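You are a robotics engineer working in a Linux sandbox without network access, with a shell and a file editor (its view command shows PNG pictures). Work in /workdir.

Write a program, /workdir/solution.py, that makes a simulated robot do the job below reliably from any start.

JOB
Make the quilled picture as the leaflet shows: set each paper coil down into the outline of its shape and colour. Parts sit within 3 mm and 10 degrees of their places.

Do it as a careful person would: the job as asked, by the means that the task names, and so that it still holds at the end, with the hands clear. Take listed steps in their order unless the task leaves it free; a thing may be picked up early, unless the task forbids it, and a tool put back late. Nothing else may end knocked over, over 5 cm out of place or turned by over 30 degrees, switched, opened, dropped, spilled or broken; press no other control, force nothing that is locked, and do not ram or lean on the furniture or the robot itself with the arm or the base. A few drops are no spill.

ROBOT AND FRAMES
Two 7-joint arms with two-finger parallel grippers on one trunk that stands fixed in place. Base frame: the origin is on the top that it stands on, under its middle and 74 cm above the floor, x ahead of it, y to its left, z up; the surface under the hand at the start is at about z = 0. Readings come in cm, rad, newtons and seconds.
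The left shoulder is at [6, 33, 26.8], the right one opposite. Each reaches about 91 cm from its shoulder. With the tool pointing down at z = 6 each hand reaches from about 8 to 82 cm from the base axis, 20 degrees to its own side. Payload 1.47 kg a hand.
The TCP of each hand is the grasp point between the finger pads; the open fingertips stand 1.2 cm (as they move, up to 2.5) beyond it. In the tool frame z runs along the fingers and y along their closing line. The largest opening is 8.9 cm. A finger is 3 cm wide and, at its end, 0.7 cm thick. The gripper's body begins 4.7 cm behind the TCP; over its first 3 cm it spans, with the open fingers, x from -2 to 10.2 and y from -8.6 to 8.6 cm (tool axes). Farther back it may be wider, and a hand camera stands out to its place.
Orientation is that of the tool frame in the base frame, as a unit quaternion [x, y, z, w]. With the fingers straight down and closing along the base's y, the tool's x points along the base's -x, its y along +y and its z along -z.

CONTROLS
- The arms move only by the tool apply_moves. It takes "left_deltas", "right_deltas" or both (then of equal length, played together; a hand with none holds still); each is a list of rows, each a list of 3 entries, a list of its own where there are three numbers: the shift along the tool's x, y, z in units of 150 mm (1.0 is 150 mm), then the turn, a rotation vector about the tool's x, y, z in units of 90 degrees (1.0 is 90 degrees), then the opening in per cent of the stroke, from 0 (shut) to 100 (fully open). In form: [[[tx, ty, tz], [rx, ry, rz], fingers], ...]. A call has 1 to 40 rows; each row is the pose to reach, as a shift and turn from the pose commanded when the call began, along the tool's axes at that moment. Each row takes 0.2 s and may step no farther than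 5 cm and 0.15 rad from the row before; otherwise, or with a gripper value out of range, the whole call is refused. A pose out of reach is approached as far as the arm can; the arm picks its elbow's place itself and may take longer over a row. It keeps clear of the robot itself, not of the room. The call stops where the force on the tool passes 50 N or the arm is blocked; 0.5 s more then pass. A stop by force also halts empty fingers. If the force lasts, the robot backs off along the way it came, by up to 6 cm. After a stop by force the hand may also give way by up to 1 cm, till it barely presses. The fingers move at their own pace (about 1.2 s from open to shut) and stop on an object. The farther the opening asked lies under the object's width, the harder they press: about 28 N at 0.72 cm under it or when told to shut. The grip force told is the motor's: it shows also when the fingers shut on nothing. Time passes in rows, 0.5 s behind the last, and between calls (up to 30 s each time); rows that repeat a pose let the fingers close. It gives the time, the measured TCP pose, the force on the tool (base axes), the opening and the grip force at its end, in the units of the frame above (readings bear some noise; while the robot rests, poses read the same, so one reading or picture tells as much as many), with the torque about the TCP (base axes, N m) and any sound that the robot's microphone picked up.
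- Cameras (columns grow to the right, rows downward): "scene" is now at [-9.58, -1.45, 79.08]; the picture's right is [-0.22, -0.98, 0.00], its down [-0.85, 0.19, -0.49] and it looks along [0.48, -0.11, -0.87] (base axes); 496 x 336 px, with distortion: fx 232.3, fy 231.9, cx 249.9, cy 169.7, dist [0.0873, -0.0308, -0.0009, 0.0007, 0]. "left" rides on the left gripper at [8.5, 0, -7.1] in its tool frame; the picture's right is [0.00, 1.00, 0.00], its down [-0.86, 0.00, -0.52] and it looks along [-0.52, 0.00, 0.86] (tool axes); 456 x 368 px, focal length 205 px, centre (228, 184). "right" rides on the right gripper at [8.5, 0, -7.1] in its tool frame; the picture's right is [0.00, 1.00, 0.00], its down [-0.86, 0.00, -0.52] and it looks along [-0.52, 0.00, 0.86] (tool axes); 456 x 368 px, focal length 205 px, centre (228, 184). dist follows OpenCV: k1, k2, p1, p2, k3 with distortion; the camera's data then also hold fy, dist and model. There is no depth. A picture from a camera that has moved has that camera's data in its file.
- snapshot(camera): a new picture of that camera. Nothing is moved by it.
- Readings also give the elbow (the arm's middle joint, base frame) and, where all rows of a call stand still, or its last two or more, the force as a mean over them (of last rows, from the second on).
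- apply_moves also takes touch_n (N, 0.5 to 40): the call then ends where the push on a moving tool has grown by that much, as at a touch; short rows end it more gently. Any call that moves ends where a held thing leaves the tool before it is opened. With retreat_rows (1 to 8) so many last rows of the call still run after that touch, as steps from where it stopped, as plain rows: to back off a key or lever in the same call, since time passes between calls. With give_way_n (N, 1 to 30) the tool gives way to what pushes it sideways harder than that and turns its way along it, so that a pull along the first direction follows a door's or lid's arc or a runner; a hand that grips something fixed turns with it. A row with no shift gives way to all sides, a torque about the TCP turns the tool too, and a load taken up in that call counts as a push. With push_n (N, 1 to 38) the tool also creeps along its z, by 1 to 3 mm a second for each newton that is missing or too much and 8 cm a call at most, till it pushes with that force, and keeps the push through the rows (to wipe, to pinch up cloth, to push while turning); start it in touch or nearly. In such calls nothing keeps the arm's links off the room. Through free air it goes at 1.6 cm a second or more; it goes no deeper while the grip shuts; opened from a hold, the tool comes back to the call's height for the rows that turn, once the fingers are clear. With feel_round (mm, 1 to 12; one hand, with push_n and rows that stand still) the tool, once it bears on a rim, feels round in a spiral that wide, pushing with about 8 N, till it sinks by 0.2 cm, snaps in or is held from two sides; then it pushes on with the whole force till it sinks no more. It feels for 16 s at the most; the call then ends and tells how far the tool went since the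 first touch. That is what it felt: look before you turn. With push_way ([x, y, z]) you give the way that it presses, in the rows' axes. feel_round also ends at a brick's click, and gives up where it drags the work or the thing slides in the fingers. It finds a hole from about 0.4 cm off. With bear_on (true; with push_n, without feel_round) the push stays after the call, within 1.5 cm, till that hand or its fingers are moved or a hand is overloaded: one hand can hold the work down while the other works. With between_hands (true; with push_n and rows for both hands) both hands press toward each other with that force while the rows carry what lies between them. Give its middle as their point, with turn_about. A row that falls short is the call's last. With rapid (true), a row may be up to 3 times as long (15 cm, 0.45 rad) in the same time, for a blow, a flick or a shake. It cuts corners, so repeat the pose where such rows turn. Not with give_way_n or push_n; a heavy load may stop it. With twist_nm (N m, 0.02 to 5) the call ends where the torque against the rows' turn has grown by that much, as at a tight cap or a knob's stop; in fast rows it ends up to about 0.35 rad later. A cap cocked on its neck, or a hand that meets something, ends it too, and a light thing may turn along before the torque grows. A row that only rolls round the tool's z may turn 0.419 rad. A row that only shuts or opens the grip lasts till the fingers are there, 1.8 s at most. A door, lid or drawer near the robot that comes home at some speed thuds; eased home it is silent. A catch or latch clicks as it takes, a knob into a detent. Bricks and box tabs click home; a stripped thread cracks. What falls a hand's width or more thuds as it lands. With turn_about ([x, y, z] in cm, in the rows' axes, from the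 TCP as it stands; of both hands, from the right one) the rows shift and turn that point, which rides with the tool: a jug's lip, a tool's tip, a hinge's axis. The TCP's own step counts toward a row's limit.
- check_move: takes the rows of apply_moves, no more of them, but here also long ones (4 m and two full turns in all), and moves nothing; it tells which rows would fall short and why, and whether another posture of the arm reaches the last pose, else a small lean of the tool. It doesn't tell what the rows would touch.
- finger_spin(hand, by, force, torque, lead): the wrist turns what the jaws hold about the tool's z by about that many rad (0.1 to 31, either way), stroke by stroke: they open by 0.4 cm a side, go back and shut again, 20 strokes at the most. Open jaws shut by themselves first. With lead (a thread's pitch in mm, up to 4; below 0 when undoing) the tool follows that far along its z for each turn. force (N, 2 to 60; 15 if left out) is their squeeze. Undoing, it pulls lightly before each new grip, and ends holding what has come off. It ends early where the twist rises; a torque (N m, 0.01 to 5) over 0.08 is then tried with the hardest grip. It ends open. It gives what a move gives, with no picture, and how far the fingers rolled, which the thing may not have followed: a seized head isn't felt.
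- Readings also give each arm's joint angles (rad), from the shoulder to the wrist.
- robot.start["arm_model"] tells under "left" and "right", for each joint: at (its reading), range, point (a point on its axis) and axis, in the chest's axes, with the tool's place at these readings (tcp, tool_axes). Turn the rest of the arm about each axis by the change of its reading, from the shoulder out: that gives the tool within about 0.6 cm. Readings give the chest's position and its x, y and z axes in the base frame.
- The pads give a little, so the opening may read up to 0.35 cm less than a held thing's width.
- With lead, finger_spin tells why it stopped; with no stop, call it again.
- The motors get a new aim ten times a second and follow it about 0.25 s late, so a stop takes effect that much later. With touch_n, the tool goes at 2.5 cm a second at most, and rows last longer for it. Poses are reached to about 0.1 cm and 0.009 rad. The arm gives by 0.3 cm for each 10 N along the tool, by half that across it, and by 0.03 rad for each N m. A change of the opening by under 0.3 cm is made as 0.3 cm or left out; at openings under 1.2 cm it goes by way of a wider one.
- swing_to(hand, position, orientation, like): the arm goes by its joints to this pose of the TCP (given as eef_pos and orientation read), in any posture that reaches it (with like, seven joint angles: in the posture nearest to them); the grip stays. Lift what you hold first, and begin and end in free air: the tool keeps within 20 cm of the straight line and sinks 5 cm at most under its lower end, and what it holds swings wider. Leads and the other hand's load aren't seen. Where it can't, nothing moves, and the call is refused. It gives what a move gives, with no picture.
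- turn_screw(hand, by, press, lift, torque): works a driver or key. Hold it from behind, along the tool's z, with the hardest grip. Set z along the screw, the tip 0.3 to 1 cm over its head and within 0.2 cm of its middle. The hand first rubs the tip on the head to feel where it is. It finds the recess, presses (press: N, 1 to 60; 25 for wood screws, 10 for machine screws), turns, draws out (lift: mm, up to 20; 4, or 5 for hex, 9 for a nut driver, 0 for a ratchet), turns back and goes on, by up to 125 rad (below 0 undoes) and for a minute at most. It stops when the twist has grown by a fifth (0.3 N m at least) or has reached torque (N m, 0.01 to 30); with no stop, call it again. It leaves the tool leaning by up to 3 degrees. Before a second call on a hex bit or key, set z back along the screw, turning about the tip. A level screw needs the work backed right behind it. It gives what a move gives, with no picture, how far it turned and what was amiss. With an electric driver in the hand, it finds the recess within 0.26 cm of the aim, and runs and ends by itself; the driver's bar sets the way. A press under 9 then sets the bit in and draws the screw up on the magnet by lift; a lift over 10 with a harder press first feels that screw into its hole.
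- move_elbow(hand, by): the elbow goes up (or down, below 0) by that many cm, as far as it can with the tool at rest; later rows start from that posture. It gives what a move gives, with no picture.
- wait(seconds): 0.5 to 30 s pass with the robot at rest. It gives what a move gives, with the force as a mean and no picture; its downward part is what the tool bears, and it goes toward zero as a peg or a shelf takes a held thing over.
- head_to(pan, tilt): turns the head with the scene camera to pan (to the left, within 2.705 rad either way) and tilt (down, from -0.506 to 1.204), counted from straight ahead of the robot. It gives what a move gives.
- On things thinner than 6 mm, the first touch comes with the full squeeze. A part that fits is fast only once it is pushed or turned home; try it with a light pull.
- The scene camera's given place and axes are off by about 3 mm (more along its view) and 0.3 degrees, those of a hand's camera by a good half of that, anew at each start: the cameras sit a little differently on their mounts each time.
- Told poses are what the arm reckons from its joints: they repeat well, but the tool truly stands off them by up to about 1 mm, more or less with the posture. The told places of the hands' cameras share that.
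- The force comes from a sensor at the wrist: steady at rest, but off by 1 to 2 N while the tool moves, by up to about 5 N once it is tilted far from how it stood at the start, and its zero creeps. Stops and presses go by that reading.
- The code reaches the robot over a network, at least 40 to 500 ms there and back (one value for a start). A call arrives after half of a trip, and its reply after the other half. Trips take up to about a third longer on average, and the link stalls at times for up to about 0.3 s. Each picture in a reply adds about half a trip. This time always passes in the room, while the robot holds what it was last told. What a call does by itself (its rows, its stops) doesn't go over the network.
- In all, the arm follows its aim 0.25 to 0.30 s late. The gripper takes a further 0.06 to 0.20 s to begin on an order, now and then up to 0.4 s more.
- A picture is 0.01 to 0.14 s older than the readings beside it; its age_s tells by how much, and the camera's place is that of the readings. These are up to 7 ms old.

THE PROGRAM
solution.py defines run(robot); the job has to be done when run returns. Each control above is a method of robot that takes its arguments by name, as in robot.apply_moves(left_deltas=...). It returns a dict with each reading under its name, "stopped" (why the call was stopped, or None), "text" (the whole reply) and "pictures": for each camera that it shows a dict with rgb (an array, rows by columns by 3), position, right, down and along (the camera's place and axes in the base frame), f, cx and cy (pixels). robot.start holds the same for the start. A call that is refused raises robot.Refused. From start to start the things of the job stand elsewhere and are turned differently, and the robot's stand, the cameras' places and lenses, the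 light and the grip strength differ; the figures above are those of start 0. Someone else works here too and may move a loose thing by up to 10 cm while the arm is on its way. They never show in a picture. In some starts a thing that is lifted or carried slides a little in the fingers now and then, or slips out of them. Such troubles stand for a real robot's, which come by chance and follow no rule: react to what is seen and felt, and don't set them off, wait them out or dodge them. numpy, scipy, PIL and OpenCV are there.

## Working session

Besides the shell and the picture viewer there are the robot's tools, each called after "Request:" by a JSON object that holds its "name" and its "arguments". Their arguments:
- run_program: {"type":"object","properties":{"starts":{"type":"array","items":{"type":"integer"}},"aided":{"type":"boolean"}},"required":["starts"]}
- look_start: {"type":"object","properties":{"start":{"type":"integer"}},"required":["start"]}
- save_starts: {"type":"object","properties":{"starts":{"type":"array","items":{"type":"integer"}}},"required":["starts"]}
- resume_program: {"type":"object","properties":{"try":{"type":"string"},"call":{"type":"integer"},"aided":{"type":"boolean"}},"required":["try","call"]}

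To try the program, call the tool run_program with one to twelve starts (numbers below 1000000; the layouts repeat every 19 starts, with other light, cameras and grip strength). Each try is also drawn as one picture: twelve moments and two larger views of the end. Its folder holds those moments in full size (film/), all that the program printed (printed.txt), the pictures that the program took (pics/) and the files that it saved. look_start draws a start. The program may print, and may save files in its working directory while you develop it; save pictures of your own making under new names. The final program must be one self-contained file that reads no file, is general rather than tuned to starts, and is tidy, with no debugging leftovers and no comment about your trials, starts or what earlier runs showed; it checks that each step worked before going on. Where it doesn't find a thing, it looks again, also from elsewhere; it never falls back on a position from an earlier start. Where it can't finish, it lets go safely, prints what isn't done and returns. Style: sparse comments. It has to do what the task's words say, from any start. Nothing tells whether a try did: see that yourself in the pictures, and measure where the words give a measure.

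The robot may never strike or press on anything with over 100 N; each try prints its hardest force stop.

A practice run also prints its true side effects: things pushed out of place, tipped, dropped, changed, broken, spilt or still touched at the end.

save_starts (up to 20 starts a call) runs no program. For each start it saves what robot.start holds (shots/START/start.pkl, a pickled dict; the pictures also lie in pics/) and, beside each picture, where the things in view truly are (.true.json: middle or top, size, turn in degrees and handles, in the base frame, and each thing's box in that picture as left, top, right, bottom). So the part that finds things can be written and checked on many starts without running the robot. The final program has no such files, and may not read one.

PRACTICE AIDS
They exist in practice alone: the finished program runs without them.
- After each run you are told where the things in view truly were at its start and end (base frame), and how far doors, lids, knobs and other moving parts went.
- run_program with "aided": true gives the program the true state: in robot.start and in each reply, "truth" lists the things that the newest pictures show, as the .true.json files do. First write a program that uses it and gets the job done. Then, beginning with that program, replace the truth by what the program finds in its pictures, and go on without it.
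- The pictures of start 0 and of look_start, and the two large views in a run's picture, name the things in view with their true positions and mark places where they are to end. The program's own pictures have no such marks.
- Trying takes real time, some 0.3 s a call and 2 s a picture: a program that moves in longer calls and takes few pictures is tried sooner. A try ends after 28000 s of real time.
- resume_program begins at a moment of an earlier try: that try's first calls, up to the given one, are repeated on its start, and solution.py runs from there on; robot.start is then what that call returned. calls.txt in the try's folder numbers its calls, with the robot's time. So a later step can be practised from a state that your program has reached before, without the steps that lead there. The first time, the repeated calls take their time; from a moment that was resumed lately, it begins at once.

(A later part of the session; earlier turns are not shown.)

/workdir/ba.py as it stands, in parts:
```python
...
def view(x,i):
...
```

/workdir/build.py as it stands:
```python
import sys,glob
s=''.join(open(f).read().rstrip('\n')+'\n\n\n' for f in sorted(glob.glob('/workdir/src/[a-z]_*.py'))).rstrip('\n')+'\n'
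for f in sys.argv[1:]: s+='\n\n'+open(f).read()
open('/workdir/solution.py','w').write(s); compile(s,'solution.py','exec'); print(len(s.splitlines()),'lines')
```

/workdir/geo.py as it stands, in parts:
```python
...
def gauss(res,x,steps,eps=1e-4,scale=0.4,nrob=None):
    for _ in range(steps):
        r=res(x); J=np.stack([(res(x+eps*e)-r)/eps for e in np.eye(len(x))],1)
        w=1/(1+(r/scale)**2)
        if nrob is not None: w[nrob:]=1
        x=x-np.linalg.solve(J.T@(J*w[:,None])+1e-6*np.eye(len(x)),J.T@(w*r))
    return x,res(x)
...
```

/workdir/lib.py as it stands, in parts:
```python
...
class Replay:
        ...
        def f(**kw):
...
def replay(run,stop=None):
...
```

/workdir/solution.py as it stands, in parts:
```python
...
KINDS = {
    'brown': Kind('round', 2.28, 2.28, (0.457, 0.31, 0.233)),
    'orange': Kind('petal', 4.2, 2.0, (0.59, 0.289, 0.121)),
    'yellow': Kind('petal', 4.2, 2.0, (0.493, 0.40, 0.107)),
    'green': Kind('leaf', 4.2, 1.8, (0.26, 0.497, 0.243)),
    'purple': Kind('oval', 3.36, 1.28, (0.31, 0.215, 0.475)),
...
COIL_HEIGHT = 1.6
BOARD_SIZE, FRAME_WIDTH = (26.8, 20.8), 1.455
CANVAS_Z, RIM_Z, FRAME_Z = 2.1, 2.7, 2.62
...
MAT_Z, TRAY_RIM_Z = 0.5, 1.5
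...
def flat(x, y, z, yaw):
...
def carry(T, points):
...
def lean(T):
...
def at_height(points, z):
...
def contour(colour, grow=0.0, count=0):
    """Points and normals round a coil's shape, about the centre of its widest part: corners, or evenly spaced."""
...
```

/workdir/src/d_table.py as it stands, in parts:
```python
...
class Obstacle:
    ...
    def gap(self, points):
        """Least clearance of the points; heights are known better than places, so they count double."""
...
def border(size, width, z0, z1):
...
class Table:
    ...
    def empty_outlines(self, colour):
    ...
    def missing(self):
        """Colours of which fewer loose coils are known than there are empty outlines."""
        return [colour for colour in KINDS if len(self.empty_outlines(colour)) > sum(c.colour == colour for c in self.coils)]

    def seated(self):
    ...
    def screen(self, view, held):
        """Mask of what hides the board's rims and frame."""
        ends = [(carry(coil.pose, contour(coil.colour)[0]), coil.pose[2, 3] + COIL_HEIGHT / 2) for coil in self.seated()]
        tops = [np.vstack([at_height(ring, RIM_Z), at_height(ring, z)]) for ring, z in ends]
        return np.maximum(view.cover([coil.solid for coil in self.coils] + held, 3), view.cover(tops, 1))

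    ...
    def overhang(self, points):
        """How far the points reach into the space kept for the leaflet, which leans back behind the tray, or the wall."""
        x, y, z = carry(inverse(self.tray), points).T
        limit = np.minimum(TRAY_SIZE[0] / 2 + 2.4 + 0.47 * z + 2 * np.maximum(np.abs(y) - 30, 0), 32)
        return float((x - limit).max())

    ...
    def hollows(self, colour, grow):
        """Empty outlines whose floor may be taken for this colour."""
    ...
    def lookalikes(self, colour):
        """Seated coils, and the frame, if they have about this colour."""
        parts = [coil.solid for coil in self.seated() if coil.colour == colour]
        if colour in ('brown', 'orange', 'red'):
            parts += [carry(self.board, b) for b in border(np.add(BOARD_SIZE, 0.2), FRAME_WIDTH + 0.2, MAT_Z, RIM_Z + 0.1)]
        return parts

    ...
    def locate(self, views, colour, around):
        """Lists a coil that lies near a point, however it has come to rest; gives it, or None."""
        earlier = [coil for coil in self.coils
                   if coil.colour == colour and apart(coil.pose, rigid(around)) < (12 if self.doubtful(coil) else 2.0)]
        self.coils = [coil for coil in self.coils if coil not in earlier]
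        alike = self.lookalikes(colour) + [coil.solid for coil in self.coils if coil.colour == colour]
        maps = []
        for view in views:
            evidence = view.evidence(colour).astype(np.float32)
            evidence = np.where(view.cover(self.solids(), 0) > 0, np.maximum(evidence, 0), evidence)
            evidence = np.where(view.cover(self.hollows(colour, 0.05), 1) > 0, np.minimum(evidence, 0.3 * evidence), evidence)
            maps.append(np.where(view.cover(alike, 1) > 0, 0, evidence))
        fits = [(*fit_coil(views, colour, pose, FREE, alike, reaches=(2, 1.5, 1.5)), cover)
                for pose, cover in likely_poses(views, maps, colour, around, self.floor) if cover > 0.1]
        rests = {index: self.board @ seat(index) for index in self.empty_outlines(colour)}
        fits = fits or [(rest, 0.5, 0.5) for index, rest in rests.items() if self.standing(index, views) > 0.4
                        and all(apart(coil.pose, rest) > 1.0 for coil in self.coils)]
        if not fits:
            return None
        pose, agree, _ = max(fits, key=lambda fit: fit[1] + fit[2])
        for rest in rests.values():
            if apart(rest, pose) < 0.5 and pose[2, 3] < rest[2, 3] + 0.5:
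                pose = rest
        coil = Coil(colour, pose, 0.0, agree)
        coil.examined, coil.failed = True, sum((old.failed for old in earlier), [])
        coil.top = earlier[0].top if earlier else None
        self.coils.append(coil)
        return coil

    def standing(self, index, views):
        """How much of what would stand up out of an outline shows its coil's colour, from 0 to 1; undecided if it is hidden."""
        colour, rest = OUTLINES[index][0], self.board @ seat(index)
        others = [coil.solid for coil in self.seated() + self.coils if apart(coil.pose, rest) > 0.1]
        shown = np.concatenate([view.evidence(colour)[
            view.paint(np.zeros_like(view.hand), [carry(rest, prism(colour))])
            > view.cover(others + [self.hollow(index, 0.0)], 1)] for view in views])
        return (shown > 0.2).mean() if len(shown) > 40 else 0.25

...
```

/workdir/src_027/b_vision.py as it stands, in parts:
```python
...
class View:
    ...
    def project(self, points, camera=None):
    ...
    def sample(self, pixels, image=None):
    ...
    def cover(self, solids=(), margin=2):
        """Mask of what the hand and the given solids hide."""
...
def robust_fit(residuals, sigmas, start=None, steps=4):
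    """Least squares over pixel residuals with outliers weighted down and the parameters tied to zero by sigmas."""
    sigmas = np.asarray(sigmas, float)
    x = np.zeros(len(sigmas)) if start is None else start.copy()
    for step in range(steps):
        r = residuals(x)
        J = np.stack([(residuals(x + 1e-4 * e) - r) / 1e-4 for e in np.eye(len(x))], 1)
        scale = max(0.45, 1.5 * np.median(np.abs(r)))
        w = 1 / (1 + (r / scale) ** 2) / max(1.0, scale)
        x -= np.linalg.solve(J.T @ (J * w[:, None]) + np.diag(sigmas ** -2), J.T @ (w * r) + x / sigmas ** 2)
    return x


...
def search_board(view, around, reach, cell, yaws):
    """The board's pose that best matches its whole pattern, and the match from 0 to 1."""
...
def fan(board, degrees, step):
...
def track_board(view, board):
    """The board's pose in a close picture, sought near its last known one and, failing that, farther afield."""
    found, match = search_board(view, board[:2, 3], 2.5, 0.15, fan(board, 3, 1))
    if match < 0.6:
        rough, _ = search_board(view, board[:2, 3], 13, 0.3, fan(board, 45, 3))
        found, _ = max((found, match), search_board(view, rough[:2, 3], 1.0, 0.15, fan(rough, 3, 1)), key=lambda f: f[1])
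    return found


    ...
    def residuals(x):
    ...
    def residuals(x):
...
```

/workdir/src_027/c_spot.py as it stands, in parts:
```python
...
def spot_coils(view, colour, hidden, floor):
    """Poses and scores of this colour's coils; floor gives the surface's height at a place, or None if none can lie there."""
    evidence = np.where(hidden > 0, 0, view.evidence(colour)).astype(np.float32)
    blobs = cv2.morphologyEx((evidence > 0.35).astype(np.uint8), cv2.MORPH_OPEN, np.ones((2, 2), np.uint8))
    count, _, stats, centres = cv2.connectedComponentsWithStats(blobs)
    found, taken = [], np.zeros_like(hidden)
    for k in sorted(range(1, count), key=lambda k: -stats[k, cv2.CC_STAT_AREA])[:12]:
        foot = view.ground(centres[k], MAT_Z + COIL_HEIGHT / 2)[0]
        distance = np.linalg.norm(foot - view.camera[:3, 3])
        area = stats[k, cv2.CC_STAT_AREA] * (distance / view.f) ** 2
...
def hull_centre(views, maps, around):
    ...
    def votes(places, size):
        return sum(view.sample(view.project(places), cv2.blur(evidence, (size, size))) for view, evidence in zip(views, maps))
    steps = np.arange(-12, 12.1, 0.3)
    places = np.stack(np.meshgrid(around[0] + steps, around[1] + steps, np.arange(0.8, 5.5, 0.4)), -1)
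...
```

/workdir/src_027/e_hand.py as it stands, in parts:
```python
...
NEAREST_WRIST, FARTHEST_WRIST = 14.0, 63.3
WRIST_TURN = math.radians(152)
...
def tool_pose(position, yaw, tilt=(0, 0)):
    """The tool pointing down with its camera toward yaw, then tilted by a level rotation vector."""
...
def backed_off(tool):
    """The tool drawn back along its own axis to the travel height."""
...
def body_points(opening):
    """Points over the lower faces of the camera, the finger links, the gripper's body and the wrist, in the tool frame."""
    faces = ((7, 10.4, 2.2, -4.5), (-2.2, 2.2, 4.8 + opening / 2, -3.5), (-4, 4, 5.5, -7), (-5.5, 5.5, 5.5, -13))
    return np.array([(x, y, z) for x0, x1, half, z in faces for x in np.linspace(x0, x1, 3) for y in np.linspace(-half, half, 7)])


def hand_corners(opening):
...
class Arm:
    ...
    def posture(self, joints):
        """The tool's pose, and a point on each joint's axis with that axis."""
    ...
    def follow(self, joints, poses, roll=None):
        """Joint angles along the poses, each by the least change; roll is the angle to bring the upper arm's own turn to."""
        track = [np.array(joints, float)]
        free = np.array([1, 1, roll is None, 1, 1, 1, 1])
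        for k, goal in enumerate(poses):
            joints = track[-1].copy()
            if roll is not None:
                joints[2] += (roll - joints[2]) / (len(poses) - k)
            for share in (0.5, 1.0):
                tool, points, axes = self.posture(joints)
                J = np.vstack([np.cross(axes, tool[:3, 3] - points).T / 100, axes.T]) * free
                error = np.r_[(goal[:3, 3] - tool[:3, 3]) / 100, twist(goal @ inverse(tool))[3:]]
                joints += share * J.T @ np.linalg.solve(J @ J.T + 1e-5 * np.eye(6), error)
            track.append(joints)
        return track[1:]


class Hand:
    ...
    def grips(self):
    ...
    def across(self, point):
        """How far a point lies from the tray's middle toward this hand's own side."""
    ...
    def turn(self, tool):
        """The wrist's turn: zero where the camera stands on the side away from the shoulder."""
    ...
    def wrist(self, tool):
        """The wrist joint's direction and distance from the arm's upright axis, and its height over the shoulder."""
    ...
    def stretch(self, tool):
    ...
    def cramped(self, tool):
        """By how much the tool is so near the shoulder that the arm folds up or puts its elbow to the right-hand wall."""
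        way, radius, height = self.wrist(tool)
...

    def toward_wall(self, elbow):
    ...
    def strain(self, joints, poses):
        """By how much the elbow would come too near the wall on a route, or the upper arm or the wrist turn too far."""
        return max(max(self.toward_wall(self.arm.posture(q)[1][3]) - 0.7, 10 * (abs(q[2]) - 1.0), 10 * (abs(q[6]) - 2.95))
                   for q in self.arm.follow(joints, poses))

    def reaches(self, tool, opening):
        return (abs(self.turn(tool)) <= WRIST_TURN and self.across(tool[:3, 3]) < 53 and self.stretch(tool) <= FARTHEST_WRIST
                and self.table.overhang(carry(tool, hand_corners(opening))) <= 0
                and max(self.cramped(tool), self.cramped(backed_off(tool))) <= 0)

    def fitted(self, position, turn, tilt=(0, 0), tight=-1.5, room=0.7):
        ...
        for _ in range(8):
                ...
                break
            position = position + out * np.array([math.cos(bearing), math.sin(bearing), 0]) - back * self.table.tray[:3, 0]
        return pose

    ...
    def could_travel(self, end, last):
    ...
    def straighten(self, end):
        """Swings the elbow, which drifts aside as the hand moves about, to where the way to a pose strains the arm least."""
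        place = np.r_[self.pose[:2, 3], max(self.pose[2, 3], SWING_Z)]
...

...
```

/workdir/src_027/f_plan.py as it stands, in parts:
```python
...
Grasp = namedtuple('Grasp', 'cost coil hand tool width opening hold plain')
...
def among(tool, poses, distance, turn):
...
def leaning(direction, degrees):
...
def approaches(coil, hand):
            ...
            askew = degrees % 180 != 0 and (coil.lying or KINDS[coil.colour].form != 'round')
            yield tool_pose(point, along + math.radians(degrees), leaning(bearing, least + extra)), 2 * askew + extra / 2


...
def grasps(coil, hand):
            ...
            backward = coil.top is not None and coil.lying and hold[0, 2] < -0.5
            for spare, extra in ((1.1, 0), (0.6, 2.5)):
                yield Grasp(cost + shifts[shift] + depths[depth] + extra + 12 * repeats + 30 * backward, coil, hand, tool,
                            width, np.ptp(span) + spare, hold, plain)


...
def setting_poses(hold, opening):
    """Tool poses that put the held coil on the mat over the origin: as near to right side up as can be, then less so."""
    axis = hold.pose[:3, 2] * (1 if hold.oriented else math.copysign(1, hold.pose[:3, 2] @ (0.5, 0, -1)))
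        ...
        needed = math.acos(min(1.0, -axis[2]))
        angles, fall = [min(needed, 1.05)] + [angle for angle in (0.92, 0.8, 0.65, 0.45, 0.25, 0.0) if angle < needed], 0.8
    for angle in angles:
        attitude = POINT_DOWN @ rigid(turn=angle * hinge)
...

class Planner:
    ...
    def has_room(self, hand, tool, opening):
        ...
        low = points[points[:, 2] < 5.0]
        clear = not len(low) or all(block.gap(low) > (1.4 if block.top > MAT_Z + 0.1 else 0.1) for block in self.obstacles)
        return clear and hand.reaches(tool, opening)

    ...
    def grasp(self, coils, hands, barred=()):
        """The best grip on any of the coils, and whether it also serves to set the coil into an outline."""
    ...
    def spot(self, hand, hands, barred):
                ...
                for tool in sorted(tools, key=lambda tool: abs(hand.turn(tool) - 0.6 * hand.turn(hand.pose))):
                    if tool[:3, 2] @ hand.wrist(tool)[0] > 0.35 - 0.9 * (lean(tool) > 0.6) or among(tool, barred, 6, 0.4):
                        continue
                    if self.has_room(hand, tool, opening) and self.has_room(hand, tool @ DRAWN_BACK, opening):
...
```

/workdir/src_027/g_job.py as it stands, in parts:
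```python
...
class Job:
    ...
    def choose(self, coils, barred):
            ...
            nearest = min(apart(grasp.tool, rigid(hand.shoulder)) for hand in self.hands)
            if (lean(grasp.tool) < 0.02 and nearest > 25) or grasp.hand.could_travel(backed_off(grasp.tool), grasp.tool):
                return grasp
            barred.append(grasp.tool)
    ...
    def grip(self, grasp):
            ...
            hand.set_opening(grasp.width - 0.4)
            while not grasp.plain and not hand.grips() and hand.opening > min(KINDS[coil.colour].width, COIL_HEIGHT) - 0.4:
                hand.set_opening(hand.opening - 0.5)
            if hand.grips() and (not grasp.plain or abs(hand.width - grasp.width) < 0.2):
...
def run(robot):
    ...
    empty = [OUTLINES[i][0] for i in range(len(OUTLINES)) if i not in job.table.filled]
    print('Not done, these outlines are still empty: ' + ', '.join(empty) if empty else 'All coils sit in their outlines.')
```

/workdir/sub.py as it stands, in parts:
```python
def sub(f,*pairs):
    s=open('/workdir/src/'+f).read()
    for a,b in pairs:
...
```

```bash
cd /workdir; cat > e1.py <<'E'
from sub import *
sub('b_vision.py',
("""        found, _ = max((found, match), search_board(view, rough[:2, 3], 1.0, 0.15, fan(rough, 3, 1)), key=lambda f: f[1])
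    return found
""","""        farther, better = search_board(view, rough[:2, 3], 1.0, 0.15, fan(rough, 3, 1))
        if better > match:
            return farther
    return found
"""),
("    for step in range(steps):\n        r = residuals(x)","    for _ in range(steps):\n        r = residuals(x)"))
sub('c_spot.py',
('''"""Poses and scores of this colour's coils; floor gives the surface's height at a place, or None if none can lie there."""''',
 '''"""Poses and scores of this colour's coils; floor gives the surface's height at a place, or None out of bounds."""'''),
("""        return sum(view.sample(view.project(places), cv2.blur(evidence, (size, size))) for view, evidence in zip(views, maps))
""","""        return sum(view.sample(view.project(places), cv2.blur(m, (size, size))) for view, m in zip(views, maps))
"""))
sub('d_table.py',
("""        return [colour for colour in KINDS if len(self.empty_outlines(colour)) > sum(c.colour == colour for c in self.coils)]
""","""        loose = Counter(coil.colour for coil in self.coils)
        return [colour for colour in KINDS if loose[colour] < len(self.empty_outlines(colour))]
"""),
("""        ends = [(carry(coil.pose, contour(coil.colour)[0]), coil.pose[2, 3] + COIL_HEIGHT / 2) for coil in self.seated()]
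        tops = [np.vstack([at_height(ring, RIM_Z), at_height(ring, z)]) for ring, z in ends]
""","""        rings = [carry(coil.pose, contour(coil.colour)[0]) for coil in self.seated()]
        tops = [np.vstack([at_height(ring, RIM_Z), at_height(ring, CANVAS_Z + COIL_HEIGHT)]) for ring in rings]
"""),
('''"""How far the points reach into the space kept for the leaflet, which leans back behind the tray, or the wall."""''',
 '''"""How far the points reach into the space kept for the wall and for the leaflet behind the tray."""'''),
("""            parts += [carry(self.board, b) for b in border(np.add(BOARD_SIZE, 0.2), FRAME_WIDTH + 0.2, MAT_Z, RIM_Z + 0.1)]
""","""            bars = border(np.add(BOARD_SIZE, 0.2), FRAME_WIDTH + 0.2, MAT_Z, RIM_Z + 0.1)
            parts += [carry(self.board, bar) for bar in bars]
"""),
("""            evidence = np.where(view.cover(self.hollows(colour, 0.05), 1) > 0, np.minimum(evidence, 0.3 * evidence), evidence)
""","""            floors = view.cover(self.hollows(colour, 0.05), 1)
            evidence = np.where(floors > 0, np.minimum(evidence, 0.3 * evidence), evidence)
"""),
('''"""How much of what would stand up out of an outline shows its coil's colour, from 0 to 1; undecided if it is hidden."""''',
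 '''"""How much of what would stand up out of an outline shows its coil's colour; undecided if that is hidden."""'''))
sub('e_hand.py',
('''"""Points over the lower faces of the camera, the finger links, the gripper's body and the wrist, in the tool frame."""''',
 '''"""Points over the lower faces of the camera, the finger links, the body and the wrist, in the tool frame."""'''),
("""    return np.array([(x, y, z) for x0, x1, half, z in faces for x in np.linspace(x0, x1, 3) for y in np.linspace(-half, half, 7)])
""","""    return np.array([(x, y, z) for x0, x1, half, z in faces
                     for x in np.linspace(x0, x1, 3) for y in np.linspace(-half, half, 7)])
"""),
('''"""Joint angles along the poses, each by the least change; roll is the angle to bring the upper arm's own turn to."""''',
 '''"""Joint angles along the poses, each by the least change; the upper arm's own turn is brought to roll."""'''),
('''"""By how much the tool is so near the shoulder that the arm folds up or puts its elbow to the right-hand wall."""''',
 '''"""By how much the tool is so near the shoulder that the arm folds up or puts its elbow to the side wall."""'''),
("""        return max(max(self.toward_wall(self.arm.posture(q)[1][3]) - 0.7, 10 * (abs(q[2]) - 1.0), 10 * (abs(q[6]) - 2.95))
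                   for q in self.arm.follow(joints, poses))
""","""        def excess(q):
            elbow = self.arm.posture(q)[1][3]
            return max(self.toward_wall(elbow) - 0.7, 10 * (abs(q[2]) - 1.0), 10 * (abs(q[6]) - 2.95))
        return max(map(excess, self.arm.follow(joints, poses)))
"""),
("""        return (abs(self.turn(tool)) <= WRIST_TURN and self.across(tool[:3, 3]) < 53 and self.stretch(tool) <= FARTHEST_WRIST
                and self.table""","""        return (abs(self.turn(tool)) <= WRIST_TURN and self.across(tool[:3, 3]) < 53
                and self.stretch(tool) <= FARTHEST_WRIST
                and self.table"""),
("""            position = position + out * np.array([math.cos(bearing), math.sin(bearing), 0]) - back * self.table.tray[:3, 0]
""","""            position = position + out * flat(0, 0, 0, bearing)[:3, 0] - back * self.table.tray[:3, 0]
"""),
('''"""Swings the elbow, which drifts aside as the hand moves about, to where the way to a pose strains the arm least."""''',
 '''"""Swings the elbow, which drifts aside over many moves, to where the way to a pose strains the arm least."""'''))
sub('f_plan.py',
("""            yield tool_pose(point, along + math.radians(degrees), leaning(bearing, least + extra)), 2 * askew + extra / 2
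""","""            attitude = tool_pose(point, along + math.radians(degrees), leaning(bearing, least + extra))
            yield attitude, 2 * askew + extra / 2
"""),
("""            for spare, extra in ((1.1, 0), (0.6, 2.5)):
                yield Grasp(cost + shifts[shift] + depths[depth] + extra + 12 * repeats + 30 * backward, coil, hand, tool,
                            width, np.ptp(span) + spare, hold, plain)
""","""            total = cost + shifts[shift] + depths[depth] + 12 * repeats + 30 * backward
            for spare, extra in ((1.1, 0), (0.6, 2.5)):
                yield Grasp(total + extra, coil, hand, tool, width, np.ptp(span) + spare, hold, plain)
"""),
('''"""Tool poses that put the held coil on the mat over the origin: as near to right side up as can be, then less so."""''',
 '''"""Tool poses that put the held coil on the mat over the origin, those nearest to right side up first."""'''),
("""        angles, fall = [min(needed, 1.05)] + [angle for angle in (0.92, 0.8, 0.65, 0.45, 0.25, 0.0) if angle < needed], 0.8
""","""        lesser = [angle for angle in (0.92, 0.8, 0.65, 0.45, 0.25, 0.0) if angle < needed]
        angles, fall = [min(needed, 1.05)] + lesser, 0.8
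"""),
("""        clear = not len(low) or all(block.gap(low) > (1.4 if block.top > MAT_Z + 0.1 else 0.1) for block in self.obstacles)
""","""        clear = not len(low) or all(b.gap(low) > (1.4 if b.top > MAT_Z + 0.1 else 0.1) for b in self.obstacles)
"""),
("""                    if tool[:3, 2] @ hand.wrist(tool)[0] > 0.35 - 0.9 * (lean(tool) > 0.6) or among(tool, barred, 6, 0.4):
""","""                    outward = tool[:3, 2] @ hand.wrist(tool)[0]
                    if outward > 0.35 - 0.9 * (lean(tool) > 0.6) or among(tool, barred, 6, 0.4):
"""))
sub('g_job.py',
("""            if (lean(grasp.tool) < 0.02 and nearest > 25) or grasp.hand.could_travel(backed_off(grasp.tool), grasp.tool):
""","""            easy = lean(grasp.tool) < 0.02 and nearest > 25
            if easy or grasp.hand.could_travel(backed_off(grasp.tool), grasp.tool):
"""),
("""            while not grasp.plain and not hand.grips() and hand.opening > min(KINDS[coil.colour].width, COIL_HEIGHT) - 0.4:
""","""            narrowest = min(KINDS[coil.colour].width, COIL_HEIGHT)
            while not grasp.plain and not hand.grips() and hand.opening > narrowest - 0.4:
"""),
("""    print('Not done, these outlines are still empty: ' + ', '.join(empty) if empty else 'All coils sit in their outlines.')""",
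"""    print('Not done, these outlines are empty: ' + ', '.join(empty) if empty else 'All coils sit in their outlines.')"""))
E
python3 e1.py && python3 build.py && python3 unused.py; grep -n "^import\|^from" solution.py; python3 - <<'E'
import os
os.chdir('/workdir')
from lib import *
j,L=replay('026_start20'); print(len(j.table.filled),len(L))
E
```

```text
1898 lines
once: []
attr stored never read: []
long: []
5:import contextlib
6:import copy
7:import itertools
8:import math
9:from collections import Counter, namedtuple
10:from functools import lru_cache
12:import cv2
13:import numpy as np
14:from scipy.spatial.transform import Rotation
19 416
```

```bash
cd /workdir; cp -r src src_028; python3 build.py devlog.py dev_tail.py
```

```text
1982 lines
```

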